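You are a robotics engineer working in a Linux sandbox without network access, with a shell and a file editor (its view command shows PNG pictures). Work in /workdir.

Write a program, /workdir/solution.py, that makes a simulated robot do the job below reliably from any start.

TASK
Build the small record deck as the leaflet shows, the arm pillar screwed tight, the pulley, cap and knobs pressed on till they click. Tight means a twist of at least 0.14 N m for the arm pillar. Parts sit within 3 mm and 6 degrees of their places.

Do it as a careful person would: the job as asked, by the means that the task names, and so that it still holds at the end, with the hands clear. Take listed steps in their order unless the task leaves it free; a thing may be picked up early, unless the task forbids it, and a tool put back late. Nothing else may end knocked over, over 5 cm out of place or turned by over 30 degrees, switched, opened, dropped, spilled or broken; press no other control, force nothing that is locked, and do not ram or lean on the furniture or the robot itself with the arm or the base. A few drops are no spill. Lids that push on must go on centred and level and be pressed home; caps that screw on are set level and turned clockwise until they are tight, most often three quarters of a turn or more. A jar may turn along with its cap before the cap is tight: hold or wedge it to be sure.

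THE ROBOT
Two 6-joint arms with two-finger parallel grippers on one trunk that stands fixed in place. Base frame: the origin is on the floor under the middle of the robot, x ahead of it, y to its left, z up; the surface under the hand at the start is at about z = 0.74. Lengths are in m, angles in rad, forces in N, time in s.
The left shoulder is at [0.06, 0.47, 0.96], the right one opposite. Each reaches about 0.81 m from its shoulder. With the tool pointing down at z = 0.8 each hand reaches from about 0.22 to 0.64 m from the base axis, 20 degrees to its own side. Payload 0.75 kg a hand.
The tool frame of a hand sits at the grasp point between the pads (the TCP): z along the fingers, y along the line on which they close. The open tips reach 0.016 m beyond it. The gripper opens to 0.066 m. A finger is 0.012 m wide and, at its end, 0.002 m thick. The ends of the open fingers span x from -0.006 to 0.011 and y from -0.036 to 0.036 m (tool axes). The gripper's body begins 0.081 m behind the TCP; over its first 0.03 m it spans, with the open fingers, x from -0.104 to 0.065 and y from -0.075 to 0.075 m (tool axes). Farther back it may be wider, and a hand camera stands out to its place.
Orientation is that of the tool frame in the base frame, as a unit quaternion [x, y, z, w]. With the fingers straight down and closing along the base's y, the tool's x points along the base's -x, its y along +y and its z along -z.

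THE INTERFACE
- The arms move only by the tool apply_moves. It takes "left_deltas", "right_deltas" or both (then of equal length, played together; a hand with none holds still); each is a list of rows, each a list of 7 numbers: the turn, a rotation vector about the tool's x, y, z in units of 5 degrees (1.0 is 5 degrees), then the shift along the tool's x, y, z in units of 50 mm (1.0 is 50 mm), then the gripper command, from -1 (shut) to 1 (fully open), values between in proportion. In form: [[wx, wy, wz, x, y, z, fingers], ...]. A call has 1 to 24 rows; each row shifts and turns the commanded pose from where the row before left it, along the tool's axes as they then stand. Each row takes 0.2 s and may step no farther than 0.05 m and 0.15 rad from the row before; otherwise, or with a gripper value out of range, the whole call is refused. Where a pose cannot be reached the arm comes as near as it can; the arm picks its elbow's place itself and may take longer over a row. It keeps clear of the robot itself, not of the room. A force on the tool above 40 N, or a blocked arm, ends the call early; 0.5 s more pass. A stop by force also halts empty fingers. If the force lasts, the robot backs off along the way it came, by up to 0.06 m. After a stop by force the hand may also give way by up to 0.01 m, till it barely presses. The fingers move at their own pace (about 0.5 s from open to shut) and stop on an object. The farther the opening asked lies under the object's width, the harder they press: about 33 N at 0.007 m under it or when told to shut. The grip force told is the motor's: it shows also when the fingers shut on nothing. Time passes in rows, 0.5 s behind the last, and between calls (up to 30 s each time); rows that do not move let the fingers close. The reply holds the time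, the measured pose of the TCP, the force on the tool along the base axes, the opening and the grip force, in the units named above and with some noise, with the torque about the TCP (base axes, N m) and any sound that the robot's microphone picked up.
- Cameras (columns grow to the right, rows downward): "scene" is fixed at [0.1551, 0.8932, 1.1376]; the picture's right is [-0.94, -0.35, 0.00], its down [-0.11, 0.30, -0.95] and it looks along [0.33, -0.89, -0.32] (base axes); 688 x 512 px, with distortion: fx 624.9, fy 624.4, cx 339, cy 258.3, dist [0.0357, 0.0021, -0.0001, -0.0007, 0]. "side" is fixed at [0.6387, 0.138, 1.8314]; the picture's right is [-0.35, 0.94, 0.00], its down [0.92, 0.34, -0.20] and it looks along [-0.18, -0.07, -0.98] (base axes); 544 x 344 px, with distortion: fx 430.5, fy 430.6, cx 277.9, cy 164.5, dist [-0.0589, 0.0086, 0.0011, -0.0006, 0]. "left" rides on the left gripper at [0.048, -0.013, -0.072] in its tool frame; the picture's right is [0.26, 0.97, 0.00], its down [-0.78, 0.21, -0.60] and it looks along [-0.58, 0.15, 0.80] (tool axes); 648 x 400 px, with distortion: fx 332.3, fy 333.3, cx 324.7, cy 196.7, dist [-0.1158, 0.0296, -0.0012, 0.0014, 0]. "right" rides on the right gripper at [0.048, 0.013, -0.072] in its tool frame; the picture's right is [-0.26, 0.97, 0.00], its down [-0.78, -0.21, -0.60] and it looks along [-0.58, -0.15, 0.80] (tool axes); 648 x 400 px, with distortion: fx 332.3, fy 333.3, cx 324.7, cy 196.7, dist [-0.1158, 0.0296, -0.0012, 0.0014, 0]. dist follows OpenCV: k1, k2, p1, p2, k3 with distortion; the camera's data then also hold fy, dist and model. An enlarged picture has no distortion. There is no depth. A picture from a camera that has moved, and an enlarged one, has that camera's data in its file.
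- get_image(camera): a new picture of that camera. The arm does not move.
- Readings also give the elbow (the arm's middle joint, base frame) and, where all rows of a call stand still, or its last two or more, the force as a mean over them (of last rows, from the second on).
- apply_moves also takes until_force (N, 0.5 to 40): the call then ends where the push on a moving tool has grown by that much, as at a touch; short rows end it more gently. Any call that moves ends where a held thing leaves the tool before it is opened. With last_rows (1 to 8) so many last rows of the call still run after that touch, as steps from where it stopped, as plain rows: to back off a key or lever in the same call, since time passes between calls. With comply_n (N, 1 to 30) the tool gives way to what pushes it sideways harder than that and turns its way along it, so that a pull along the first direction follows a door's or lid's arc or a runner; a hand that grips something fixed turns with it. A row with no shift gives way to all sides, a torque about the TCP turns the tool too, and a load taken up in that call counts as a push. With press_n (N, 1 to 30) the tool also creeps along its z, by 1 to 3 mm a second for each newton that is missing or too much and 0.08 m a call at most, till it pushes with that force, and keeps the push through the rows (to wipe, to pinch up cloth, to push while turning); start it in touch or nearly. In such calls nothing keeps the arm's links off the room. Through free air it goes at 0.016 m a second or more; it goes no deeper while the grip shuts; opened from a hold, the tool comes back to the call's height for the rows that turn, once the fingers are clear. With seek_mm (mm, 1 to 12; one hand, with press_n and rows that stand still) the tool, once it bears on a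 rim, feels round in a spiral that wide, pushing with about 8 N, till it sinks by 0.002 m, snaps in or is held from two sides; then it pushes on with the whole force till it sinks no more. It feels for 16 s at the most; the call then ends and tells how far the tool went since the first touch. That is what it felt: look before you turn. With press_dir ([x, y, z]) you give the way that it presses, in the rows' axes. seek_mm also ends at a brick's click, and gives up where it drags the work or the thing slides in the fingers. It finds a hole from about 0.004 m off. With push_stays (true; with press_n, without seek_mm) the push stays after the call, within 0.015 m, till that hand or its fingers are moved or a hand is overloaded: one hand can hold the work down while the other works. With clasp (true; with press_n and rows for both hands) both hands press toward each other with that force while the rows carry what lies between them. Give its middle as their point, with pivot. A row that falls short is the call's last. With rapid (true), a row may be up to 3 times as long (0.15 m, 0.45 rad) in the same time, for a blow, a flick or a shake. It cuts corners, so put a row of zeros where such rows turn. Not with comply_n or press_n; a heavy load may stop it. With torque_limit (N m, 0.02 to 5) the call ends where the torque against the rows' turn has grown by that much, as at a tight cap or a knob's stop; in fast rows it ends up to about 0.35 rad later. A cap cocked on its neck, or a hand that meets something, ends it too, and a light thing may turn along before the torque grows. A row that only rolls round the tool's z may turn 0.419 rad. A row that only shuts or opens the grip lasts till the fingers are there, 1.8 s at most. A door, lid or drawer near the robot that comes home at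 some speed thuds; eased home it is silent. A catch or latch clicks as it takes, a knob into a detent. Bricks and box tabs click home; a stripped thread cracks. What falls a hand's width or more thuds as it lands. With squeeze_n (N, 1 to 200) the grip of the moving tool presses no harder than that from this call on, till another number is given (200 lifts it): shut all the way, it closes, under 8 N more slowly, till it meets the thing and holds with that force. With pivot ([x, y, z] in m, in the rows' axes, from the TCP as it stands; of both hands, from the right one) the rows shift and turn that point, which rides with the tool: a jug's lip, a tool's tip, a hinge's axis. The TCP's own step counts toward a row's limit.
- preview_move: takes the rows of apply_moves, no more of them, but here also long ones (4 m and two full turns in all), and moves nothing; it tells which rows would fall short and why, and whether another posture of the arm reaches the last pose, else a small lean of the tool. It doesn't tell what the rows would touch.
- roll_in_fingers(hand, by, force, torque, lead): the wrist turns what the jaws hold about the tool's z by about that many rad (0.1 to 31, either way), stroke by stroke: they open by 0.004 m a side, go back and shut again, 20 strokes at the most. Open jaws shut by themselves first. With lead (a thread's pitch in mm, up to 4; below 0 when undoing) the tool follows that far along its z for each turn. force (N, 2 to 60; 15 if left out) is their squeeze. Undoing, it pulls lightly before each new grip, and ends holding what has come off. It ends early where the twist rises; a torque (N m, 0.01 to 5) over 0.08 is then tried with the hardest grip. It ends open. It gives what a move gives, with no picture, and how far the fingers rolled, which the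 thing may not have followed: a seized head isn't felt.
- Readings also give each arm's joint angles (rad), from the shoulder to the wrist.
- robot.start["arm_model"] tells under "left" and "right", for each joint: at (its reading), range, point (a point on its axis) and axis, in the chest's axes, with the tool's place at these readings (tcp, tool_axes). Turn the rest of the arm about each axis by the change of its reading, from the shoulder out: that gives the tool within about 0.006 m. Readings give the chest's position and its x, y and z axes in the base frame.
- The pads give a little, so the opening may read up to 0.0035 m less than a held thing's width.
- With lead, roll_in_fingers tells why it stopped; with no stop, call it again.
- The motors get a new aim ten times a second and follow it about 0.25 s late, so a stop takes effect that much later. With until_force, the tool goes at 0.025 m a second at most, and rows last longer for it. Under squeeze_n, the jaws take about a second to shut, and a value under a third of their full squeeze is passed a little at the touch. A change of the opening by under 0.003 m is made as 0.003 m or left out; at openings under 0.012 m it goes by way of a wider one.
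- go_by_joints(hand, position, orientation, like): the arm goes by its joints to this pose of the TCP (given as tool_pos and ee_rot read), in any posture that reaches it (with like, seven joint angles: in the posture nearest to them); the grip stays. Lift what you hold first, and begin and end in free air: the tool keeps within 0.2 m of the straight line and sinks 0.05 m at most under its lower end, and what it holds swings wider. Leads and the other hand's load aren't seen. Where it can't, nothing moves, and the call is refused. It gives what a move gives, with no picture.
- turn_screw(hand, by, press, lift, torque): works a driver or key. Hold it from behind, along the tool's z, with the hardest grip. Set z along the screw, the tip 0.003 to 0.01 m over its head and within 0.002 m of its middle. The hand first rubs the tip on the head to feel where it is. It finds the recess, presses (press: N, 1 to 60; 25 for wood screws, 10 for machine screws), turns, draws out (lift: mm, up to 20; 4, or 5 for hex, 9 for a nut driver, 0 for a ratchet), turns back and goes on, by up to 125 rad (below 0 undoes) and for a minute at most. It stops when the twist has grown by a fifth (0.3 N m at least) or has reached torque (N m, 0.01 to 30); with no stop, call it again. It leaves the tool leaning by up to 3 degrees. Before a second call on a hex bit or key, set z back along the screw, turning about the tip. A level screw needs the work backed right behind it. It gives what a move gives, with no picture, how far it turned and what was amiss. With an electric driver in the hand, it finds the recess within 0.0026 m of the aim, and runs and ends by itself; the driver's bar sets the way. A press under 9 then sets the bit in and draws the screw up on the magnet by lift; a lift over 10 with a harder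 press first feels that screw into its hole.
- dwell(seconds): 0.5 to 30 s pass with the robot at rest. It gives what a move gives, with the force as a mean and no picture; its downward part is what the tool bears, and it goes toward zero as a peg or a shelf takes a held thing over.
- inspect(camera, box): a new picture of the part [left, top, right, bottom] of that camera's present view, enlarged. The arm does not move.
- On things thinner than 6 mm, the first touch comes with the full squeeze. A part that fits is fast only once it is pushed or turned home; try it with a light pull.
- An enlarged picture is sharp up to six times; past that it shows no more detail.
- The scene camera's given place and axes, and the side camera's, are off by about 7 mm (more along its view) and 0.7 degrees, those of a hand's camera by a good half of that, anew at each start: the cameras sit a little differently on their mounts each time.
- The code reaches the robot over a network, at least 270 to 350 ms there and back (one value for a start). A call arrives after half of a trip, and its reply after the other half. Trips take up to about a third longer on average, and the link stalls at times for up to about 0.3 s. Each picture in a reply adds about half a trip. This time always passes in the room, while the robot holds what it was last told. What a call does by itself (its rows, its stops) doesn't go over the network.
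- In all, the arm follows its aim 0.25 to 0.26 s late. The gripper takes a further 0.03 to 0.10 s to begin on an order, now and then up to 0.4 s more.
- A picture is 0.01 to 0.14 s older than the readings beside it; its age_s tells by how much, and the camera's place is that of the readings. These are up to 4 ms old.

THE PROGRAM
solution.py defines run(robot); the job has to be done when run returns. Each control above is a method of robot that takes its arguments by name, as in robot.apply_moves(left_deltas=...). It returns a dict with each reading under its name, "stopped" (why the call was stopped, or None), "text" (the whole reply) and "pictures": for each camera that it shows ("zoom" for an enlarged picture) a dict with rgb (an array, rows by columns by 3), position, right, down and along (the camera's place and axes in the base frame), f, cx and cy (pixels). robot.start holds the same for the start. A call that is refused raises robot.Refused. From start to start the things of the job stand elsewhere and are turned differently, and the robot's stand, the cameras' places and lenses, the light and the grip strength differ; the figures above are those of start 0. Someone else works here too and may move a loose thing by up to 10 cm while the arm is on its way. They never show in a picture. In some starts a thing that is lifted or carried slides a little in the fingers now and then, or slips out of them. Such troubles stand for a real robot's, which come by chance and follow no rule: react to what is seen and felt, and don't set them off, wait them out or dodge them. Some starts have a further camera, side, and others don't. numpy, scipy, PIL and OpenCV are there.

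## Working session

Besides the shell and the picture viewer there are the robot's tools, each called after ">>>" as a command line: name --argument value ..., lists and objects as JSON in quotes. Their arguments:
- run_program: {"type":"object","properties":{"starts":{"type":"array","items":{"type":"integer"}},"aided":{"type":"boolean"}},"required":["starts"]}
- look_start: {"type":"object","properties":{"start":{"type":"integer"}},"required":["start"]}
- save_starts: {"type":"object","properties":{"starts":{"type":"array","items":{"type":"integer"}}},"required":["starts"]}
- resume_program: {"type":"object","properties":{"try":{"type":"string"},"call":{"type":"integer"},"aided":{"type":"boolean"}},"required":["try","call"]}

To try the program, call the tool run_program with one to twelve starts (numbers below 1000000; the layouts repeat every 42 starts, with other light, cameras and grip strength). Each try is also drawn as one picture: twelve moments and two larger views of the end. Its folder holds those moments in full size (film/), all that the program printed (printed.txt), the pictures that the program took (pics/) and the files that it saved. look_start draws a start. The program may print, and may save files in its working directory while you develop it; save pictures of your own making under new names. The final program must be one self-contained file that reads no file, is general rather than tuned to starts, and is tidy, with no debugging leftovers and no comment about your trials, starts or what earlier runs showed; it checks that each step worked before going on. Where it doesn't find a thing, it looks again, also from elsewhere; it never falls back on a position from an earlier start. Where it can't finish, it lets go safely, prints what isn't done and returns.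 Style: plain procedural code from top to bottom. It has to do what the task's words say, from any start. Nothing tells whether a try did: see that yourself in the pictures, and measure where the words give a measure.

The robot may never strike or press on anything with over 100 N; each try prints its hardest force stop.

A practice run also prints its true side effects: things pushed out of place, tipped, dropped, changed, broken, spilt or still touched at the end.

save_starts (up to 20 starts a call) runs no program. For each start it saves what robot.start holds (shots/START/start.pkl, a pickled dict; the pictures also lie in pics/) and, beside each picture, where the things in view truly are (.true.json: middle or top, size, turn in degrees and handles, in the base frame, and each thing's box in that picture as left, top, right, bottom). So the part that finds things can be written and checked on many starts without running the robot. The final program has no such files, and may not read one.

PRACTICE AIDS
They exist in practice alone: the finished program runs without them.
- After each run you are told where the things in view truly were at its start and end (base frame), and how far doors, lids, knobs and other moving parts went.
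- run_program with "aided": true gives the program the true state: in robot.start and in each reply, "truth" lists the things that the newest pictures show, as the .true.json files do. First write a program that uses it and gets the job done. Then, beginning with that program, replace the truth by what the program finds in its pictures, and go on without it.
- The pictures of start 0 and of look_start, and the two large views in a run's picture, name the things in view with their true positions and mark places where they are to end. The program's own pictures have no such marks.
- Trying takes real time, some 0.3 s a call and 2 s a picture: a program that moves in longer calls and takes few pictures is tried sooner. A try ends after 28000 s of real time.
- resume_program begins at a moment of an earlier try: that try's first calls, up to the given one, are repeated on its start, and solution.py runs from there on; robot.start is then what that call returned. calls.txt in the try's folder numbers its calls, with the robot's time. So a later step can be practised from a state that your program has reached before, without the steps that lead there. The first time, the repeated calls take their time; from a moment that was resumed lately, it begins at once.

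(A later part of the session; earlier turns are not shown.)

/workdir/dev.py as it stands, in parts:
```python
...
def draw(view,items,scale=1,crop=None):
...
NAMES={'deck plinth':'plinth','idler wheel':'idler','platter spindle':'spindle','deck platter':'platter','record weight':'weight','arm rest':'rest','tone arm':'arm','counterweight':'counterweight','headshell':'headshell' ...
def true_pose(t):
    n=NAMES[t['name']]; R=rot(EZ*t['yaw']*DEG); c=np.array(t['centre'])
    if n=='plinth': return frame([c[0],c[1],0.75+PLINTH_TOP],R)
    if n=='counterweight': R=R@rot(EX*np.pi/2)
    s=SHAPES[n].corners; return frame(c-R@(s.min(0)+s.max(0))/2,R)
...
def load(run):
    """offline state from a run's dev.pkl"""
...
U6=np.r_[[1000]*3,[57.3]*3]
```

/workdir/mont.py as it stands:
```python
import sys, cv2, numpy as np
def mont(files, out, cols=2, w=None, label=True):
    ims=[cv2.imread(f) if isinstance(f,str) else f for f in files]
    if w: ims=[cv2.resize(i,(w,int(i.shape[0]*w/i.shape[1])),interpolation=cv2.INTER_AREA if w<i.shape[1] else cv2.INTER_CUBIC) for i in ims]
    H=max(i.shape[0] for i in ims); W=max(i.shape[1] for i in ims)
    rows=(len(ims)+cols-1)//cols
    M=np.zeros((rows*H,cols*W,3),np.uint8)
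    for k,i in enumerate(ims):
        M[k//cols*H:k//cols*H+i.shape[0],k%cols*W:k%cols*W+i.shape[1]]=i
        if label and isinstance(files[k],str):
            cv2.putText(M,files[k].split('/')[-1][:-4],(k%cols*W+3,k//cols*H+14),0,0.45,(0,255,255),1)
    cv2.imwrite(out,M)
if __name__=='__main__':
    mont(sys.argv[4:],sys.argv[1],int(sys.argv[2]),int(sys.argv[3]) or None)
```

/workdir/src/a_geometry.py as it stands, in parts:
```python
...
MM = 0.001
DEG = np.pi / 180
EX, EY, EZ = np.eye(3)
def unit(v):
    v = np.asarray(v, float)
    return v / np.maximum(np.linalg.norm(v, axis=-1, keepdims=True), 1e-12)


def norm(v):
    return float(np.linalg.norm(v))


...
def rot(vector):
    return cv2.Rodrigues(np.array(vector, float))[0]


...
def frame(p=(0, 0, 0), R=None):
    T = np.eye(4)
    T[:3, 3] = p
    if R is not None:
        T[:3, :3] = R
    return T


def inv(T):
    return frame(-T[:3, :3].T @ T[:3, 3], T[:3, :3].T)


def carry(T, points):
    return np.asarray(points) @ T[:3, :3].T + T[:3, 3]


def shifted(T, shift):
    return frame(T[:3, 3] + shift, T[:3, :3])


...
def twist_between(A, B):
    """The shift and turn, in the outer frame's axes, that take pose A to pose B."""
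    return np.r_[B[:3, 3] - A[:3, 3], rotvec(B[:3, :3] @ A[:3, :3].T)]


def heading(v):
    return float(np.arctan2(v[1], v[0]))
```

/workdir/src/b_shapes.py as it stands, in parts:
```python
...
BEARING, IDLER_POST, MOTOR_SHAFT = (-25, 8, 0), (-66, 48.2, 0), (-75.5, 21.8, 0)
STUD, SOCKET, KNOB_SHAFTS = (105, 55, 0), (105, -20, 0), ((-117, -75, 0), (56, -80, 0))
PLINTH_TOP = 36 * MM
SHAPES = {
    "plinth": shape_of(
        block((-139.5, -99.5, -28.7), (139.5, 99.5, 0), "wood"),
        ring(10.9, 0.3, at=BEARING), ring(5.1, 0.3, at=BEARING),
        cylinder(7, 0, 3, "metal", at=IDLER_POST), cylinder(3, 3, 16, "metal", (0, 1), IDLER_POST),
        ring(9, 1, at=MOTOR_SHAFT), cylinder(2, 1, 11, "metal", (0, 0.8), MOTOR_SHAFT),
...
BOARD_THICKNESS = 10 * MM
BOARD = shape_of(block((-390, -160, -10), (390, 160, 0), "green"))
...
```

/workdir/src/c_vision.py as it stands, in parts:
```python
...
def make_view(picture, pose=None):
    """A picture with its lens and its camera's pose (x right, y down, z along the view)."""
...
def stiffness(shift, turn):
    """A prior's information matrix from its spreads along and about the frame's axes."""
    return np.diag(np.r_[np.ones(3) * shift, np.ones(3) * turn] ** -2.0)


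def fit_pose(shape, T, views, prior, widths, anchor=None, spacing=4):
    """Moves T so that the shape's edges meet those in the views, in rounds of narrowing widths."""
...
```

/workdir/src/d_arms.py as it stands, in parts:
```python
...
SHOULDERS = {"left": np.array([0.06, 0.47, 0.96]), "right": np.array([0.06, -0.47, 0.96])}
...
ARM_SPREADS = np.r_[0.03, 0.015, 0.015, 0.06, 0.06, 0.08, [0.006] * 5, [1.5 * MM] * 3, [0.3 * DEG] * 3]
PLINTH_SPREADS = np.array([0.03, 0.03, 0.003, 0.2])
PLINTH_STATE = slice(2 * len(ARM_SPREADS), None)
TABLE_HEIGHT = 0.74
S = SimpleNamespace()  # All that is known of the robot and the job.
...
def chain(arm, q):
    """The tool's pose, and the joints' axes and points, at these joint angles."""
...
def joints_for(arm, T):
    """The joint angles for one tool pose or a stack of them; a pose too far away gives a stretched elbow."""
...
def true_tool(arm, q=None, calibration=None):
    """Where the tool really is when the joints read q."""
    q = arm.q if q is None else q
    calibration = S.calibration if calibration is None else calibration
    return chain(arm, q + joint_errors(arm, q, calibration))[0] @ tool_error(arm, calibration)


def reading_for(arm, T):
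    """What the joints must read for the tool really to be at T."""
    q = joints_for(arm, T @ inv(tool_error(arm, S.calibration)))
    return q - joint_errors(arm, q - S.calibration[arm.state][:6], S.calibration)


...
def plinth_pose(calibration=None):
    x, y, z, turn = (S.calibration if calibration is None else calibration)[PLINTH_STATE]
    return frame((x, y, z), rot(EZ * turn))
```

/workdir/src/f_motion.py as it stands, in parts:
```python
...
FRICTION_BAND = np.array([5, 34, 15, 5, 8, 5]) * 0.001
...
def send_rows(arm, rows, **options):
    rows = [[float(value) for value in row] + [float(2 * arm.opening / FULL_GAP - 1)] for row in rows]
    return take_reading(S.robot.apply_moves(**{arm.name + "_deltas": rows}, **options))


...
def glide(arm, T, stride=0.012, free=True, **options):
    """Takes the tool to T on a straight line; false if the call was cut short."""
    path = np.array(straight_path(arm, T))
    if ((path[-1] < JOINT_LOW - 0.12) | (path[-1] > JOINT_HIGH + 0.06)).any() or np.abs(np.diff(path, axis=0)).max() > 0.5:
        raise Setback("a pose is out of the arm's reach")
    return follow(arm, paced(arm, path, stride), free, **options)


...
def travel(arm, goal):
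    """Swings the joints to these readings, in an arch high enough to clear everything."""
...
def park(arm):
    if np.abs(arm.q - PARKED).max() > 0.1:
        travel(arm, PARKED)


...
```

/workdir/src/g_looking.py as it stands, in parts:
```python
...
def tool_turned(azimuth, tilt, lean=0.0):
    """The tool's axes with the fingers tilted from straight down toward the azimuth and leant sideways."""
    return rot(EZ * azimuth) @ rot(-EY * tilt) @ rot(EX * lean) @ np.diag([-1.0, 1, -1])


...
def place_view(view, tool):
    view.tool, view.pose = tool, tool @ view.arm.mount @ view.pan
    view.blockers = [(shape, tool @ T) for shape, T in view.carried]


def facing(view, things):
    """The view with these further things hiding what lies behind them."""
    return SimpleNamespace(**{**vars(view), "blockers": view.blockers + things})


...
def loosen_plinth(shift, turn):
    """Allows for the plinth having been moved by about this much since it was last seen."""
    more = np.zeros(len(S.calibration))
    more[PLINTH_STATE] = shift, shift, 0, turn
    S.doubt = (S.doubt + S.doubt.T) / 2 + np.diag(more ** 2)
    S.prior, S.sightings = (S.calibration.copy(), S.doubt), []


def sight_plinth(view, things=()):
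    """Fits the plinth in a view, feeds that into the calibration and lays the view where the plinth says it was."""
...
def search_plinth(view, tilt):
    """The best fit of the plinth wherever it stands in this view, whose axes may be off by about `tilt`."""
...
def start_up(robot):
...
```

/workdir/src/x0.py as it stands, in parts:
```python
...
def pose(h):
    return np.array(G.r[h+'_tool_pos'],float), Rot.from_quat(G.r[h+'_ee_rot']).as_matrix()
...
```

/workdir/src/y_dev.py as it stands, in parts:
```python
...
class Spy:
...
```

View /workdir/tmp/a.png

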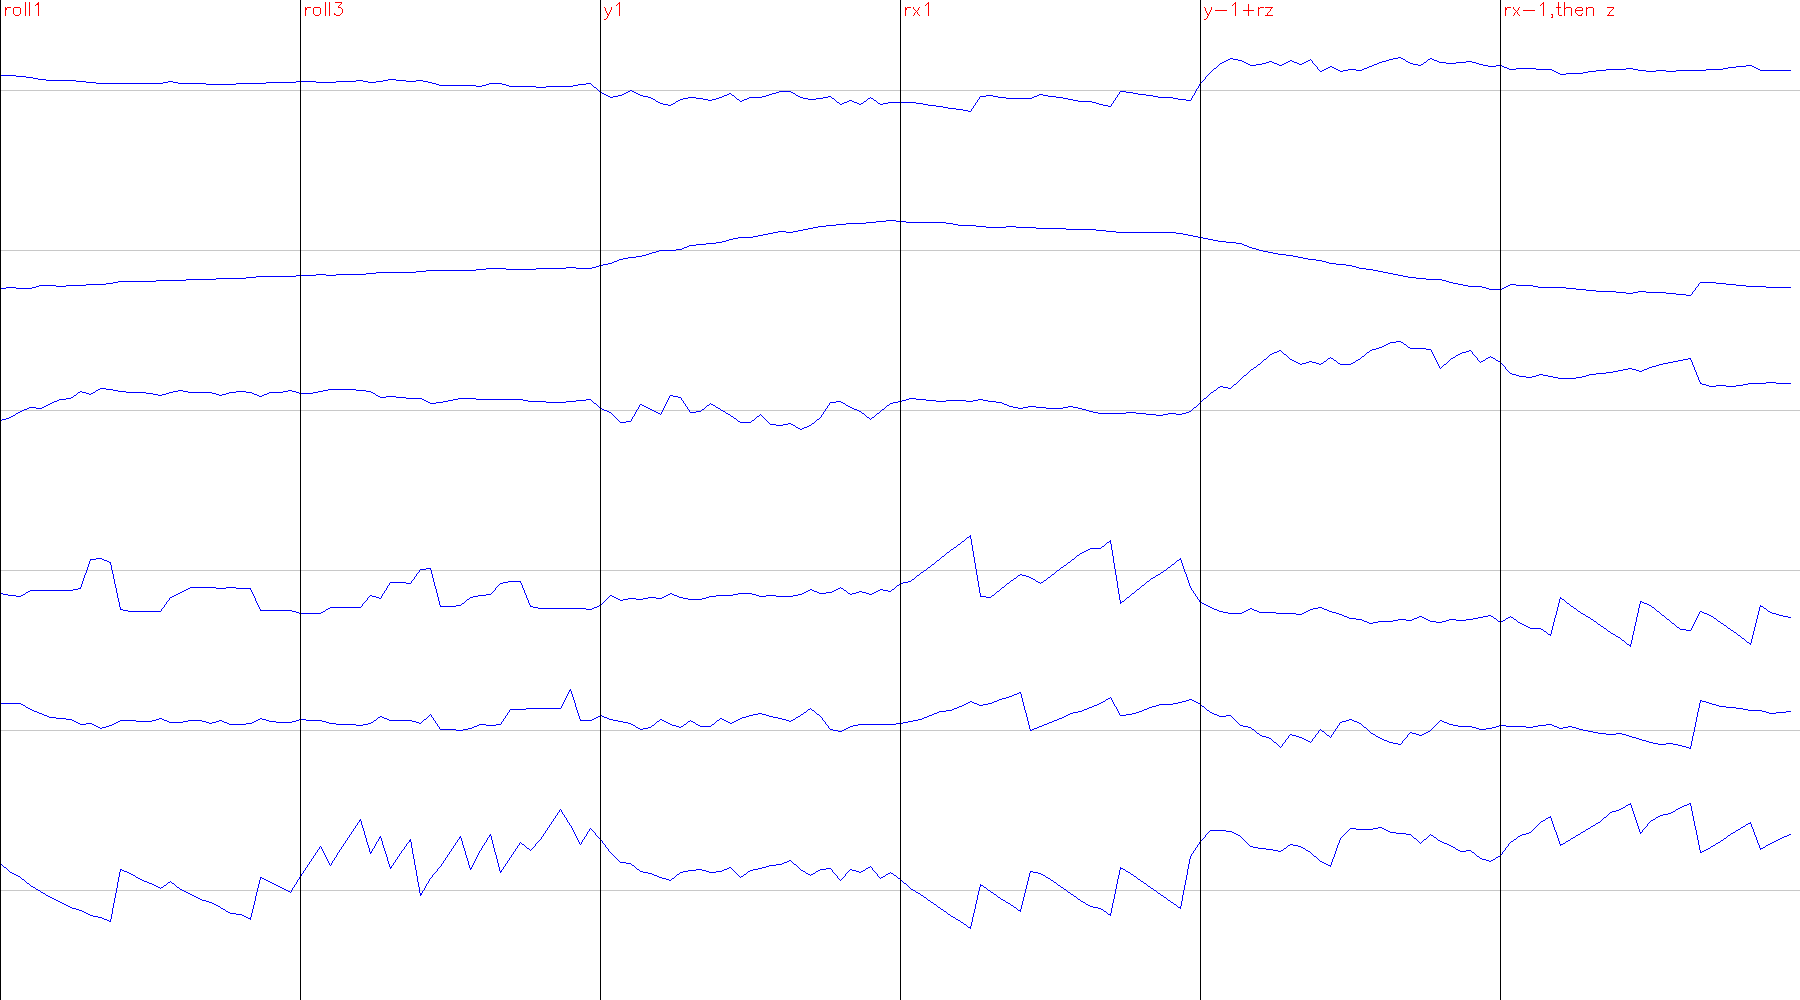

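```bash
cd /workdir && cat > exp/fr5.py <<'E'
from dev import *
L=pickle.load(open('runs/010_start1/log.pkl','rb'))
for a,b in zip(L,L[1:]):
    Ra,Rb=[Rotation.from_matrix(x[4][:3,:3]) for x in (a,b)]
    w=twist_between(a[4],b[4])*1000
    if norm(w[3:])>4:
        qa,qb=Ra.as_quat(),Rb.as_quat()
        print(b[0],'dq',((qb*np.sign(qa@qb)-qa)*1000).round(1),'base',w[3:].round(1),'tool',(a[4][:3,:3].T@w[3:]).round(1),'rv',((Rb.as_rotvec()-Ra.as_rotvec())*1000).round(1),'eul',((Rb.as_euler('xyz')-Ra.as_euler('xyz'))*1000).round(1),'dp',w[:3].round(1))
print(qa)
for l in L[60:90]: print((l[4][:3,3]*1000).round(1),end=' ')
E
./py exp/fr5.py
```

```text
roll1 dq [ 1.2  0.6  3.  -1.1] base [ 4.2  5.2 -1.5] tool [-5.5 -1.2  3.9] rv [2.7 3.1 8.6] eul [-7.1  1.2 -4.2] dp [-0.4  0.7  0.2]
roll1 dq [ 2.1  1.8 -3.  -1. ] base [-5.8 -0.3 -6.2] tool [5.1 4.9 4.6] rv [ 5.2  6.6 -8.5] eul [ 3.3 -5.  -4.9] dp [ 0.8 -1.2 -0.7]
roll1 dq [2. 1. 1. 0.] base [ 2.1  1.7 -4.1] tool [-0.8 -1.1  4.7] rv [5.6 3.  2.9] eul [-2.7  1.  -5.1] dp [-0.4  0.4  0. ]
roll1 dq [ 3.   2.1 -1.  -1. ] base [-2.1  2.  -7.2] tool [2.1 2.7 6.9] rv [ 7.7  7.2 -2.7] eul [-0.7 -2.8 -7.5] dp [ 0.3 -0.5 -0.3]
roll3 dq [-2.3 -1.5  0.1  1.1] base [ 0.8 -2.7  5.2] tool [-0.  -1.9 -5.6] rv [-5.6 -5.9 -0. ] eul [2.2 2.  6. ] dp [-0.1  0.1  0. ]
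roll3 dq [-3.8 -2.3  1.  -0.1] base [ 0.8 -0.4  9.1] tool [-3.4 -0.8 -8.4] rv [-10.9  -6.6   2.7] eul [0.  0.9 9.1] dp [-0.1  0.1  0. ]
roll3 dq [-3.  -2.1  1.   1. ] base [ 2.1 -1.9  7.2] tool [-2.  -2.7 -7. ] rv [-7.7 -7.2  2.7] eul [0.7 2.8 7.5] dp [-0.3  0.5  0. ]
roll3 dq [-5.3 -3.4  0.1  1.1] base [ 0.2 -4.  12.3] tool [ -1.4  -2.  -12.7] rv [-14.3 -11.3   0. ] eul [ 3.7  2.  13.6] dp [-0.2  0.4  0. ]
roll3 dq [-1.9 -1.2 -3.   2. ] base [-3.4 -7.1  3. ] tool [ 6.2 -0.2 -5.7] rv [-3.8 -6.  -8.9] eul [-6274.6     0.2     6.2] dp [ 1.4 -0.9 -0.1]
roll3 dq [-3.8 -2.3 -0.  -0.1] base [-0.9 -1.4  8.7] tool [-1.7  0.1 -8.7] rv [-10.9  -6.5  -0.1] eul [ 1.8 -0.2  9.4] dp [-0.2  0.1 -0.1]
roll3 dq [-4.2 -2.6  0.   0.1] base [-0.7 -1.8  9.8] tool [-1.9 -0.2 -9.8] rv [-12.   -7.6   0.1] eul [ 2.   0.1 10.5] dp [-0.2  0.2 -0.1]
roll3 dq [-3.2 -1.8 -2.   0. ] base [-3.9 -3.3  6.4] tool [ 2.   2.  -7.7] rv [-9.  -5.1 -5.6] eul [ 5.  -2.1  8.3] dp [ 0.5 -0.5 -0.1]
roll3 dq [-2.5 -1.3 -0.9 -0.9] base [-3.  -0.4  5.3] tool [-0.4  2.4 -5.6] rv [-7.7 -2.5 -2.5] eul [ 1.8 -2.5  5.9] dp [-0.7 -0.4 -0.4]
roll3 dq [-2.8 -2.3 -0.   2.9] base [ 2.6 -6.2  6.5] tool [ 1.8 -5.1 -7.6] rv [ -5.5 -10.5  -0.5] eul [4.9 4.9 8.3] dp [0.8 0.7 0.4]
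rx1 dq [-0.5 -0.1 -3.9  1.2] base [-5.4 -6.2 -0.4] tool [ 7.5  2.3 -2.5] rv [ -0.6  -2.  -11.4] eul [ 8.4 -2.3  2.6] dp [ 0.  -0.2 -0.1]
rx1 dq [ 4.1  1.9 -0.   4. ] base [ 5.1 -5.3 -9.4] tool [ 5.8 -6.7  8.1] rv [15.   0.1 -0.6] eul [ 2.9  6.9 -8.4] dp [1.1 0.8 0.5]
rx1 dq [ 0.1 -0.1 -4.   3. ] base [-3.5 -9.2 -1.8] tool [ 9.8 -0.7 -1.8] rv [  2.7  -4.2 -11.9] eul [10.5  0.7  1.9] dp [0.5 0.2 0.2]
rx1 dq [ 3.   2.1 -2.   0. ] base [-2.7 -1.  -7.7] tool [4.6 2.3 6.4] rv [ 8.4  5.9 -5.7] eul [ 2.1 -2.  -7. ] dp [ 0.5 -0.8  0.2]
y-1+rz dq [ 2.3  1.6  1.  -1.1] base [ 1.   3.7 -4.9] tool [-1.7  1.   5.9] rv [5.6 5.9 2.9] eul [-4.  -0.7 -6.4] dp [ 1.2 -0.9  0.6]
y-1+rz dq [ 0.3 -0.5  1.   2.9] base [ 4.8 -3.9 -0.2] tool [ 1.5 -6.  -0.2] rv [ 3.3 -5.2  2.3] eul [1.7 6.  0.5] dp [ 1.8 -0.1  1.2]
rx-1,then z dq [ 2.2  1.6 -0.  -1.1] base [-0.7  2.7 -5.2] tool [-0.   2.   5.6] rv [5.5 6.  0. ] eul [-2.3 -1.8 -6.1] dp [ 0.6  0.3 -0.7]
rx-1,then z dq [-0.3 -0.5  3.   0.1] base [5.2 2.8 2.1] tool [-5.2 -3.5 -0. ] rv [-0.8 -1.6  8.6] eul [-5.1  3.5  0.2] dp [-0.1  0.7  0.2]
rx-1,then z dq [-0.3 -0.5  4.1 -0.9] base [5.8 5.5 2.6] tool [-7.9 -2.8  0.5] rv [-1.7 -0.2 11.6] eul [-8.   2.9 -0.4] dp [-0.4  1.  -0.3]
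rx-1,then z dq [-3.5 -1.2  0.1 -4.8] base [-5.9  7.1  8. ] tool [-6.6  8.2 -6.2] rv [-13.9   2.8   0.9] eul [-4.2 -8.3  6.4] dp [-1.   0.2 -2.6]
rx-1,then z dq [ 0.1 -0.2  3.  -0. ] base [5.  3.1 1. ] tool [-5.  -3.1  1. ] rv [ 0.4 -0.6  8.5] eul [-5.4  3.2 -1. ] dp [-0.3  0.5  0.1]
[-0.524  0.83   0.092  0.166]
[449.2 -82.7 888.2] [448.7 -82.2 888. ] [448.2 -81.4 887.7] [446.8 -80.6 887. ] [445.7 -81.2 885.6] [445.  -80.8 885. ] [444.5 -80.9 884.6] [442.9 -81.2 883.3] [441.8 -80.3 883.1] [441.1 -79.4 882.9] [440.4 -79.  882.8] [439.2 -79.  881.9] [438.  -78.3 881.8] [437.2 -77.3 881.5] [437.  -77.3 881.4] [435.6 -76.6 881.5] [434.3 -76.7 880.3] [433.6 -75.6 880.5] [432.6 -75.  880. ] [431.7 -74.6 880. ] [431.3 -74.5 879.8] [430.  -74.5 878.9] [428.9 -74.3 877.9] [427.5 -74.1 876.8] [427.2 -74.2 876.7] [426.1 -73.5 876.6] [425.6 -73.2 876.7] [424.5 -72.  877. ] [423.7 -72.4 876.4] [422.3 -72.2 875.6] 
```

```bash
cd /workdir && sed -n '1,6p;60,62p' runs/010_start1/calls.txt | cut -c1-400; python3 - <<'E'
import pickle,numpy as np
s=pickle.load(open('shots/1/start.pkl','rb'))
print(s['text'][:1500]); print(s['pictures']['right']['position'],s['pictures']['right']['along'])
E
```

```text
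1 4.2 s apply_moves
2 7.9 s apply_moves
3 9.0 s apply_moves
4 10.0 s apply_moves
5 11.1 s apply_moves
6 12.2 s apply_moves
60 70.0 s apply_moves
61 71.0 s apply_moves
62 72.1 s apply_moves
t: 0.0
left_tool_pos: [0.3328, 0.1217, 1.0124]
left_ee_rot: [0.001, 1.0, 0.005, -0.004]
left_ft_force: [-0.3, 0.0, 0.2]
left_moment: [0.01, 0.0, -0.05]
left_finger_gap: 0.0659
left_grip_force: 0.1
left_joint angles: [0.906, 0.298, 0.0, 1.328, 0.0, 1.527, 0.904]
left_elbow: [0.1501, 0.3559, 1.229]
right_tool_pos: [0.2639, -0.1199, 1.0851]
right_ee_rot: [0.0, 1.0, -0.004, -0.002]
right_ft_force: [0.0, -0.5, -0.3]
right_moment: [0.03, 0.0, 0.04]
right_finger_gap: 0.0659
right_grip_force: 0.1
right_joint angles: [1.044, 0.171, 0.0, 1.267, 0.0, 1.714, 1.042]
right_elbow: [0.1151, -0.375, 1.2451]
chest position: [0.0001, 0.0001, 0.96]
chest axes: [[1.0, 0.0, 0.0], [0.0, 1.0, 0.0], [0.0, 0.0, 1.0]]
[ 0.2161 -0.1063  1.1589] [ 0.5748 -0.159  -0.8027]
```

```bash
cd /workdir && cat > exp/fr6.py <<'E'
from dev import *
L=pickle.load(open('runs/010_start1/log.pkl','rb'))
arm=SimpleNamespace(shoulder=SHOULDERS['right'])
C=np.array([chain(arm,l[2])[0][:3,:3] for l in L]); M=np.array([chain(arm,l[3])[0][:3,:3] for l in L])
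def rv(R): return np.stack([R[...,2,1]-R[...,1,2],R[...,0,2]-R[...,2,0],R[...,1,0]-R[...,0,1]],-1)/2
def rq(x,s): return np.round(x/s)*s
def from2(a,b,ia,ib):
    a=unit(a); b=unit(b-a*(a*b).sum(-1,keepdims=True)); R=np.zeros(a.shape+(3,)); R[...,ia]=a; R[...,ib]=b
    ic=3-ia-ib; R[...,ic]=np.cross(R[...,(ic+1)%3],R[...,(ic+2)%3]); return R
def viaR(f):
    return lambda R: f(Rotation.from_matrix(R.reshape(-1,3,3))).as_matrix().reshape(R.shape)
H={'none':lambda R:R}
for s in (0.01,0.005): H['quat%g'%s]=viaR(lambda r,s=s:Rotation.from_quat(rq(r.as_quat(),s)))
H['rv']=viaR(lambda r:Rotation.from_rotvec(rq(r.as_rotvec(),0.01)))
for ia,ib in ((2,1),(2,0),(1,2),(0,1),(0,2),(1,0)): H['ax%d%d'%(ia,ib)]=lambda R,ia=ia,ib=ib:from2(rq(R[...,ia],0.01),rq(R[...,ib],0.01),ia,ib)
for s in (0.01,0.5*DEG): H['eul%.4f'%s]=viaR(lambda r,s=s:Rotation.from_euler('xyz',rq(r.as_euler('xyz'),s)))
g=np.arange(-14,15,2)*0.001; offs=np.array([(a,b,c) for a in g for b in g for c in g]); O=Rotation.from_rotvec(offs).as_matrix()
for n,f in H.items():
    sc=[]
    for o in np.array_split(O,20):
        Cq=f(o[:,None]@C[None]); r=rv(M[None]@np.swapaxes(Cq,-1,-2)); sc.append(np.sqrt((np.diff(r,axis=1)**2).mean((1,2))))
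    sc=np.concatenate(sc); print(n,round(sc.min()*1000,2),round(np.median(sc)*1000,2),offs[sc.argmin()]*1000)
E
./py exp/fr6.py
```

```text
none 1.75 1.75 [ 14. -14.  14.]
quat0.01 2.72 3.33 [ 6.  0. -6.]
quat0.005 2.3 2.62 [-12.   6.  12.]
rv 2.29 2.69 [-12.   8.   6.]
ax21 2.08 2.53 [ 4. 10. -2.]
ax20 2.09 2.44 [-4.  8.  2.]
ax12 2.29 2.72 [ 2. -4. -2.]
ax01 2.2 2.6 [-14.  14.   4.]
ax02 2.08 2.39 [-2.  8.  2.]
ax10 2.25 2.68 [ 4.  6. -2.]
eul0.0100 2.29 2.66 [14.  6. -8.]
eul0.0087 2.2 2.55 [-12.  10.  -4.]
```

```bash
cd /workdir && python3 - <<'E'
s=open('exp/fr6.py').read()
s=s[:s.index('for n,f in H.items()')]+'''
y=np.diff(rv(M@np.swapaxes(C,-1,-2)),axis=0).ravel(); del H['none']
for n,f in H.items():
    sc=[]
    for o in np.array_split(O,20):
        Ct=o[:,None]@C[None]; x=np.diff(rv(f(Ct)@np.swapaxes(Ct,-1,-2)),axis=1).reshape(len(o),-1); sc.append(x@y/np.linalg.norm(x,axis=1)/norm(y))
    sc=np.concatenate(sc); print(n,round(sc.max(),2),round(np.median(sc),2),offs[sc.argmax()]*1000)
'''
open('exp/fr7.py','w').write(s)
E
./py exp/fr7.py
```

```text
quat0.01 0.27 -0.01 [-12.  -4.  14.]
quat0.005 0.21 0.01 [-12.   6.  12.]
rv 0.22 -0.0 [-12.   8.   6.]
ax21 0.24 0.01 [-2. 10. -2.]
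ax20 0.24 -0.01 [6. 8. 2.]
ax12 0.24 0.01 [ 2. -4. -2.]
ax01 0.24 -0.01 [-14.  14.   4.]
ax02 0.22 -0.01 [-8. 14. -8.]
ax10 0.23 0.01 [ 4.  6. -2.]
eul0.0100 0.19 -0.0 [14.  6. -8.]
eul0.0087 0.24 -0.01 [ 12. -10.   2.]
```

```bash
cd /workdir && sed -i 's/^FRICTION_BAND = .*/FRICTION_BAND = np.array([5, 40, 12, 4, 6, 5]) * 0.001/; s/^USUAL_LAG = .*/USUAL_LAG = np.array([-2.5, 8, -3, -2, -3, -2.5]) * 0.001/' src/f_motion.py && cat > exp/run_servo.py <<'E'
def jac(arm):
    tool,axes,points=chain(arm,arm.q)
    return np.c_[np.cross(axes,tool[:3,3]-points),axes].T
def shift_cmd(arm,d,rows=1):
    C=chain(arm,arm.aim)[0]; arm.aim=joints_for(arm,shifted(C,d))
    send_rows(arm,[np.r_[0,0,0,d@C[:3,:3]/0.05/rows]]*rows)
G=np.stack(np.meshgrid(*[np.linspace(-1,1,21)]*3),-1).reshape(-1,3)
def nudgeC(arm,want,w=np.array([1,1,0.3]),gain=0.5,rows=1):
    J=jac(arm); K=np.linalg.inv(J)[:,:3]; best=want
    for span in (5*MM,0.6*MM):
        D=best+G*span; e=arm.q-arm.aim-D@K.T; dq=np.clip(e,arm.lag,arm.lag+FRICTION_BAND)-e
        cost=(((dq@J[:3].T-want)*w)**2).sum(1)+0.01*((D-want)**2).sum(1); best=D[cost.argmin()]; pred=dq[cost.argmin()]
    q0=arm.q; shift_cmd(arm,best,rows)
    e=arm.q-arm.aim; edge=e-FRICTION_BAND*(pred<0)
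    arm.lag=np.clip(np.where(np.abs(pred)>0.0005,arm.lag+gain*(edge-arm.lag),arm.lag),e-FRICTION_BAND,e)
def run(robot):
    robot=Spy(robot); start_up(robot)
    arm=S.arms[1]; park(S.arms[0]); rng=np.random.default_rng(1); res={}
    for k in range(36):
        mode='ABC'[k%3]
        if k%3==0:
            P=np.array([rng.uniform(.38,.52),rng.uniform(-.25,0),0.89]); T=frame(P,tool_turned(heading(P-arm.shoulder)+rng.uniform(-.6,.6),rng.uniform(0.25,.7)))
            travel(arm,reading_for(arm,shifted(T,EZ*0.03)))
        else: glide(arm,shifted(T,EZ*0.03+rng.normal(size=3)*0.004))
        glide(arm,T,0.01); out=[twist_between(true_tool(arm),T)[:3]*1000]
        for j in range(4):
            T2=frame(np.r_[T[:2,3],true_tool(arm)[2,3]-(1.2*MM if j<3 else 4*MM)],T[:3,:3]); want=twist_between(true_tool(arm),T2)[:3]
            if mode=='A': glide(arm,T2,0.003)
            if mode=='B': shift_cmd(arm,want*(.8,.8,1),2)
            if mode=='C': nudgeC(arm,want*(.8,.8,1),rows=2)
            out.append(twist_between(true_tool(arm),T2)[:3]*1000)
        res.setdefault(mode,[]).append(out)
    for m,o in res.items():
        o=np.array(o); print(m,'lat rms',np.sqrt((o[:,:,:2]**2).sum(2).mean(0)),'max',np.linalg.norm(o[:,:,:2],axis=2).max(0),'z rms',np.sqrt((o[:,:,2]**2).mean(0)))
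E
./mk exp/run_servo.py
```

```text
1078 solution.py
```

>>> run_program --starts '[1,2]'

```text
start 1: the program ran to its end; ended at 373 s after 217 calls; force stops 0; side effects: none; picture: runs/011_start1/film.png
truly, at the start (base frame, m): deck plinth middle [0.489, 0.027, 0.776], turned 81.0 degrees; idler wheel middle [0.462, 0.237, 0.756], turned 170.0 degrees; platter spindle middle [0.348, 0.369, 0.785], turned -132.0 degrees; deck platter middle [0.517, 0.392, 0.767], turned -51.0 degrees; record weight middle [0.593, -0.319, 0.758], turned 2.0 degrees; arm rest middle [0.428, -0.315, 0.776], turned -90.0 degrees; tone arm middle [0.511, -0.175, 0.77], turned -90.0 degrees; counterweight middle [0.318, -0.298, 0.762], turned -134.0 degrees; headshell middle [0.505, -0.217, 0.76], turned -9.0 degrees; motor pulley middle [0.336, -0.065, 0.757], turned -76.0 degrees; arm pillar middle [0.517, -0.297, 0.763], turned 99.0 degrees; pivot cap middle [0.591, -0.242, 0.757], turned 136.0 degrees; deck knob middle [0.368, -0.383, 0.751], turned -174.0 degrees; deck knob middle [0.397, -0.324, 0.758], turned -107.0 degrees; record deck parts board middle [0.473, 0.02, 0.756], turned -90.0 degrees
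truly, at the end (base frame, m): deck plinth middle [0.489, 0.027, 0.776], turned 81.0 degrees; idler wheel middle [0.462, 0.237, 0.756], turned 170.0 degrees; platter spindle middle [0.348, 0.369, 0.785], turned -132.0 degrees; deck platter middle [0.517, 0.392, 0.767], turned -51.0 degrees; record weight middle [0.593, -0.319, 0.758], turned 2.0 degrees; arm rest middle [0.428, -0.315, 0.776], turned -90.0 degrees; tone arm middle [0.511, -0.175, 0.77], turned -90.0 degrees; counterweight middle [0.318, -0.298, 0.762], turned -134.0 degrees; headshell middle [0.505, -0.217, 0.76], turned -9.0 degrees; motor pulley middle [0.336, -0.065, 0.757], turned -76.0 degrees; arm pillar middle [0.517, -0.297, 0.763], turned 99.0 degrees; pivot cap middle [0.591, -0.242, 0.757], turned 136.0 degrees; deck knob middle [0.368, -0.383, 0.751], turned -174.0 degrees; deck knob middle [0.397, -0.324, 0.758], turned -107.0 degrees; record deck parts board middle [0.473, 0.02, 0.756], turned -90.0 degrees; record deck leaflet middle [0.8, -0.028, 0.873], turned -97.0 degrees
A lat rms [1.575 0.927 0.929 1.244 0.872] max [2.771 1.325 1.487 2.637 1.271] z rms [1.68  1.433 1.212 0.749 1.309]
B lat rms [1.561 0.929 1.098 1.162 1.281] max [2.791 1.892 1.978 1.946 3.013] z rms [1.877 1.035 0.698 0.636 1.347]
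C lat rms [1.1   0.839 0.777 0.785 0.765] max [2.083 1.149 1.333 1.3   1.019] z rms [1.724 0.642 0.53  0.963 0.626]

start 2: the program ran to its end; ended at 369 s after 217 calls; force stops 0; side effects: none; picture: runs/011_start2/film.png
truly, at the start (base frame, m): deck plinth middle [0.394, -0.169, 0.776], turned -89.0 degrees; idler wheel middle [0.298, 0.26, 0.753], turned -125.0 degrees; platter spindle middle [0.416, 0.086, 0.785], turned 61.0 degrees; deck platter middle [0.449, 0.242, 0.767], turned -102.0 degrees; record weight middle [0.581, -0.352, 0.758], turned -27.0 degrees; arm rest middle [0.38, -0.475, 0.776], turned -90.0 degrees; tone arm middle [0.463, -0.335, 0.77], turned -90.0 degrees; counterweight middle [0.5, -0.478, 0.762], turned 101.0 degrees; headshell middle [0.441, -0.375, 0.76], turned -21.0 degrees; motor pulley middle [0.294, 0.024, 0.757], turned -70.0 degrees; arm pillar middle [0.431, -0.48, 0.763], turned 81.0 degrees; pivot cap middle [0.481, -0.404, 0.757], turned 40.0 degrees; deck knob middle [0.596, -0.455, 0.752], turned 70.0 degrees; deck knob middle [0.324, -0.465, 0.758], turned -76.0 degrees; record deck parts board middle [0.425, -0.14, 0.756], turned -90.0 degrees; record deck leaflet middle [0.764, -0.088, 0.873], turned -88.0 degrees
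truly, at the end (base frame, m): deck plinth middle [0.394, -0.169, 0.776], turned -89.0 degrees; idler wheel middle [0.298, 0.26, 0.753], turned -125.0 degrees; platter spindle middle [0.416, 0.086, 0.785], turned 61.0 degrees; deck platter middle [0.449, 0.242, 0.767], turned -102.0 degrees; record weight middle [0.581, -0.352, 0.758], turned -27.0 degrees; arm rest middle [0.38, -0.475, 0.776], turned -90.0 degrees; tone arm middle [0.463, -0.335, 0.77], turned -90.0 degrees; counterweight middle [0.5, -0.478, 0.762], turned 101.0 degrees; headshell middle [0.441, -0.375, 0.76], turned -21.0 degrees; motor pulley middle [0.294, 0.024, 0.757], turned -70.0 degrees; arm pillar middle [0.431, -0.48, 0.763], turned 81.0 degrees; pivot cap middle [0.481, -0.404, 0.757], turned 40.0 degrees; deck knob middle [0.596, -0.455, 0.752], turned 70.0 degrees; deck knob middle [0.324, -0.465, 0.758], turned -76.0 degrees; record deck parts board middle [0.425, -0.14, 0.756], turned -90.0 degrees; record deck leaflet middle [0.764, -0.088, 0.873], turned -88.0 degrees
A lat rms [1.129 1.044 1.162 1.046 1.195] max [1.626 2.062 2.571 1.5   2.119] z rms [1.439 1.15  1.019 0.989 1.222]
B lat rms [1.327 1.111 0.704 0.735 1.109] max [2.58  2.261 1.054 1.277 2.838] z rms [2.378 1.065 0.737 0.819 1.377]
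C lat rms [1.181 0.681 0.791 0.616 0.813] max [2.08  1.145 1.371 1.078 1.703] z rms [1.833 0.719 1.12  0.649 1.162]
```

```bash
cd /workdir && ./py exp/fric.py | cut -c1-170
```

```text
005_start5 right
0 up -4.6+-1.2 (still -4.4) dn -0.8+-4.6 (still 2.5) kp [26.6759 -0.0019] res mrad 10.2
1 up -8.3+-3.0 (still -8.6) dn 29.5+-6.2 (still 30.3) kp [14.1401  0.1478] res mrad 58.9
2 up -11.8+-5.8 (still -13.6) dn 5.5+-5.9 (still 6.3) kp [102.8127   0.3764] res mrad 13.2
3 up -1.4+-3.6 (still -0.5) dn 4.8+-2.7 (still 5.1) kp [ 6.0549 -0.0069] res mrad 19.9
4 up -3.4+-4.1 (still -2.8) dn 10.1+-5.5 (still 10.0) kp [28.6603 -0.1303] res mrad 37.7
5 up -8.2+-4.7 (still -6.1) dn 0.3+-4.3 (still 1.1) kp [1.6555 0.0035] res mrad 15.6
005_start5 left
0 up -2.5+-2.4 (still -2.5) dn 2.6+-1.2 (still 2.6) kp [32.9542  0.0106] res mrad 9.2
1 up -12.2+-4.2 (still -10.9) dn 24.1+-6.0 (still 24.7) kp [9.6848 0.2905] res mrad 77.3
2 up -6.7+-6.4 (still -5.1) dn 11.2+-7.5 (still 10.5) kp [111.1701  -0.1981] res mrad 10.9
3 up -2.9+-3.9 (still -0.6) dn 3.9+-4.5 (still 1.4) kp [4.2769 0.0039] res mrad 32.8
4 up -3.6+-5.8 (still -2.2) dn 5.8+-6.4 (still 3.5) kp [-33.424    0.0635] res mrad -29.6
5 up -6.7+-3.7 (still -6.5) dn 3.5+-4.2 (still 2.4) kp [ 1.0712 -0.0009] res mrad 28.7
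005_start9 right
0 up 0.4+-1.6 (still -0.0) dn 6.9+-3.1 (still 6.4) kp [16.8088 -0.0435] res mrad 17.8
1 up -4.8+-4.7 (still -4.4) dn 28.8+-6.7 (still 28.0) kp [12.5651  0.1014] res mrad 57.2
2 up -15.5+-7.3 (still -14.1) dn 2.0+-7.3 (still 0.9) kp [79.1377  0.6126] res mrad 15.9
3 up -10.6+-5.8 (still -8.5) dn -3.5+-4.5 (still -7.8) kp [2.1674 0.0124] res mrad 58.3
4 up 2.4+-4.9 (still 1.8) dn 12.2+-5.9 (still 10.6) kp [15.151  -0.1059] res mrad 65.4
5 up 0.6+-4.0 (still 1.1) dn 11.0+-8.5 (still 14.2) kp [ 0.5616 -0.0007] res mrad 48.7
005_start9 left
0 up -2.0+-1.0 (still -2.3) dn 1.1+-2.2 (still 1.2) kp [ 8.1729 -0.0372] res mrad 38.2
1 up -11.1+-2.3 (still -11.8) dn 28.1+-5.3 (still 27.9) kp [15.0545  0.0752] res mrad 63.8
2 up -8.1+-6.7 (still -9.2) dn 9.3+-4.8 (still 9.6) kp [89.9335 -0.0686] res mrad 16.4
3 up -5.7+-2.7 (still -5.5) dn 1.5+-3.3 (still 1.3) kp [4.8644 0.0274] res mrad 24.3
4 up -0.8+-4.6 (still -1.8) dn 8.4+-3.4 (still 7.8) kp [-2.9296 -0.1247] res mrad -398.9
5 up -6.7+-4.3 (still -6.8) dn 3.7+-4.4 (still 2.7) kp [2.2801 0.0013] res mrad 12.4
```

```bash
cd /workdir && cat > exp/reach2.py <<'E'
from dev import *
F=dict(idl=IDLER_POST,mot=MOTOR_SHAFT,bear=BEARING,sock=SOCKET,stud=STUD,head=(105,-62,0),cw=(105,86,0),k0=KNOB_SHAFTS[0],k1=KNOB_SHAFTS[1])
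print(' '*30,*['%7s'%k for k in F])
for s in range(20):
    th={}
    for f in glob.glob(f'shots/{s}/pics/*.true.json'):
        for t in json.load(open(f))['things']: th[(t['name'],tuple(t['centre']))]=t
    P=[t for t in th.values() if t['name']=='deck plinth'][0]; B=[t for t in th.values() if 'board' in t['name']][0]; T=true_pose(P)
    d=lambda p:[int(100*norm((p-SHOULDERS[h])[:2])) for h in('left','right')]
    far=sorted([(min(d(np.array(t['centre']))),NAMES[t['name']]) for t in th.values() if t['name'] in NAMES and t['name']!='deck plinth'])
    print('%2d %4d x%.2f d(%4d,%4d)  '%(s,P['yaw'],P['centre'][0],*(np.array(P['centre'])-B['centre'])[:2]*1000),*['  %d/%d'%tuple(d(carry(T,np.array(v)*MM))) for v in F.values()],far[-1],far[0])
E
./py exp/reach2.py
```

```text
                                   idl     mot    bear    sock    stud    head      cw      k0      k1
 0 -160 x0.49 d(  12, -23)     71/66   69/68   65/64   59/54   66/51   54/57   69/49   62/76   54/62 (60, 'weight') (26, 'idler')
 1   81 x0.49 d(  16,   6)     62/57   64/58   62/63   57/75   51/72   61/77   48/71   74/60   65/74 (57, 'cap') (30, 'spindle')
 2  -89 x0.39 d( -30, -28)     68/52   66/51   70/47   80/37   83/43   79/33   85/46   58/48   74/35 (53, 'weight') (26, 'knob')
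 3  -90 x0.47 d(  -9,   0)     63/67   60/66   63/61   72/50   76/56   70/47   78/58   51/63   65/49 (66, 'knob') (29, 'idler')
 4  -91 x0.52 d( -10,   0)     68/70   65/69   67/64   76/53   80/60   73/50   82/62   55/66   68/52 (64, 'knob') (33, 'counterweight')
 5  -90 x0.47 d(  -9,   0)     63/67   60/66   63/61   72/50   76/56   70/47   78/58   51/63   65/49 (67, 'pulley') (32, 'spindle')
 6  -90 x0.52 d( -10,   0)     70/67   67/65   70/61   79/51   83/57   77/47   85/60   58/62   72/49 (62, 'weight') (32, 'counterweight')
 7   -4 x0.49 d(  20,  -9)     58/60   60/57   64/59   75/66   71/71   78/63   69/73   65/47   76/58 (55, 'knob') (25, 'knob')
 8  -90 x0.46 d( -10,   0)     65/63   63/62   66/57   75/46   79/53   73/43   81/55   54/59   68/45 (64, 'pulley') (26, 'pillar')
 9  -90 x0.41 d( -10,   0)     63/60   61/59   64/54   74/43   78/49   72/40   79/51   52/57   67/42 (66, 'knob') (22, 'headshell')
10    2 x0.49 d(  16,  21)     57/61   58/58   62/61   73/69   68/73   76/66   66/75   65/48   74/61 (57, 'cap') (27, 'knob')
11 -173 x0.56 d(  36, -28)     77/70   76/72   72/69   62/60   68/55   58/63   71/53   72/81   60/68 (64, 'pillar') (33, 'spindle')
12  113 x0.48 d(   7,  -2)     63/60   65/62   61/65   50/74   47/68   52/78   46/66   72/69   57/77 (61, 'counterweight') (26, 'spindle')
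13    2 x0.52 d(  40,  -9)     61/60   62/58   66/60   77/69   72/73   80/66   70/75   68/48   78/61 (58, 'headshell') (26, 'spindle')
14  -90 x0.52 d( -10,   0)     63/74   61/73   63/68   71/57   76/63   68/54   78/65   51/70   63/56 (59, 'weight') (34, 'spindle')
15  -90 x0.47 d(  -9,   0)     63/67   60/66   63/61   72/50   76/56   70/47   78/58   51/63   65/49 (60, 'headshell') (30, 'spindle')
16  -90 x0.47 d(  -9,   0)     56/74   54/74   56/69   64/57   69/62   61/54   71/64   44/72   56/57 (62, 'pulley') (25, 'idler')
17  -90 x0.47 d(  -9,   0)     60/70   57/70   59/65   68/53   72/59   66/50   74/61   47/68   60/53 (59, 'weight') (29, 'headshell')
18  -89 x0.46 d(  -9,  -1)     61/68   59/67   61/62   70/51   75/57   68/48   76/59   49/64   63/50 (59, 'cap') (29, 'pillar')
19  -90 x0.52 d( -10,   0)     72/65   69/64   72/59   81/50   86/56   79/46   87/59   60/60   74/48 (62, 'weight') (32, 'cap')
```

```bash
cd /workdir && cat > exp/c2.py <<'E'
from dev import *
def recal(run,st):
    d,views=load(run)
    start=pickle.load(open(f'shots/{st}/start.pkl','rb'))
    S.calibration = np.r_[np.zeros(2 * len(ARM_SPREADS)), 0.48, 0, TABLE_HEIGHT + BOARD_THICKNESS + PLINTH_TOP, 0]
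    S.doubt = np.diag(np.r_[ARM_SPREADS, ARM_SPREADS, PLINTH_SPREADS] ** 2)
    coarse = search_plinth(make_view(start["pictures"]["scene"]), 0.012).pose
    S.calibration[PLINTH_STATE] = coarse[0, 3], coarse[1, 3], S.calibration[PLINTH_STATE][2], heading(coarse[:3, 0])
    loosen_plinth(0,0)
    for v in views: sight_plinth(v)
    for v in views: place_view(v,true_tool(v.arm,v.q))
    return d,views
if __name__=='__main__':
    d,views=recal('007_start1',1)
    B=[t for t in d['truth'] if 'board' in t['name']][0]; P=[t for t in d['truth'] if t['name']=='deck plinth'][0]
    off=(plinth_pose()[:3,3]-P['centre'])*(1,1,0)
    T=frame(np.r_[B['centre'][:2],plinth_pose()[2,3]-PLINTH_TOP]+off,rot(EZ*B['yaw']*DEG))
    f=fit_pose(BOARD,T,[facing(v,[(SHAPES['plinth'],plinth_pose())]) for v in views],stiffness(0.01,(0.003,0.003,0.02)),np.array([6,4,2,1,.6])*MM)
    print(f.score,f.count,twist_between(T,f.pose)*U6, f.pose[:3,3])
    ims=[draw(v,[(BOARD,f.pose)]+[(SHAPES[NAMES[t['name']]],shifted(true_pose(t),off+EZ*(f.pose[2,3]-.75))) for t in d['truth'] if t['name'] in NAMES]) for v in views[14:]]
    mont(ims,'tmp/a.png',3,648)
E
./py exp/c2.py
```

```text
0.6851873450928798 3406 [ 0.344 -0.302 -0.88  -0.075  0.032  0.716] [0.48  0.024 0.752]
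```

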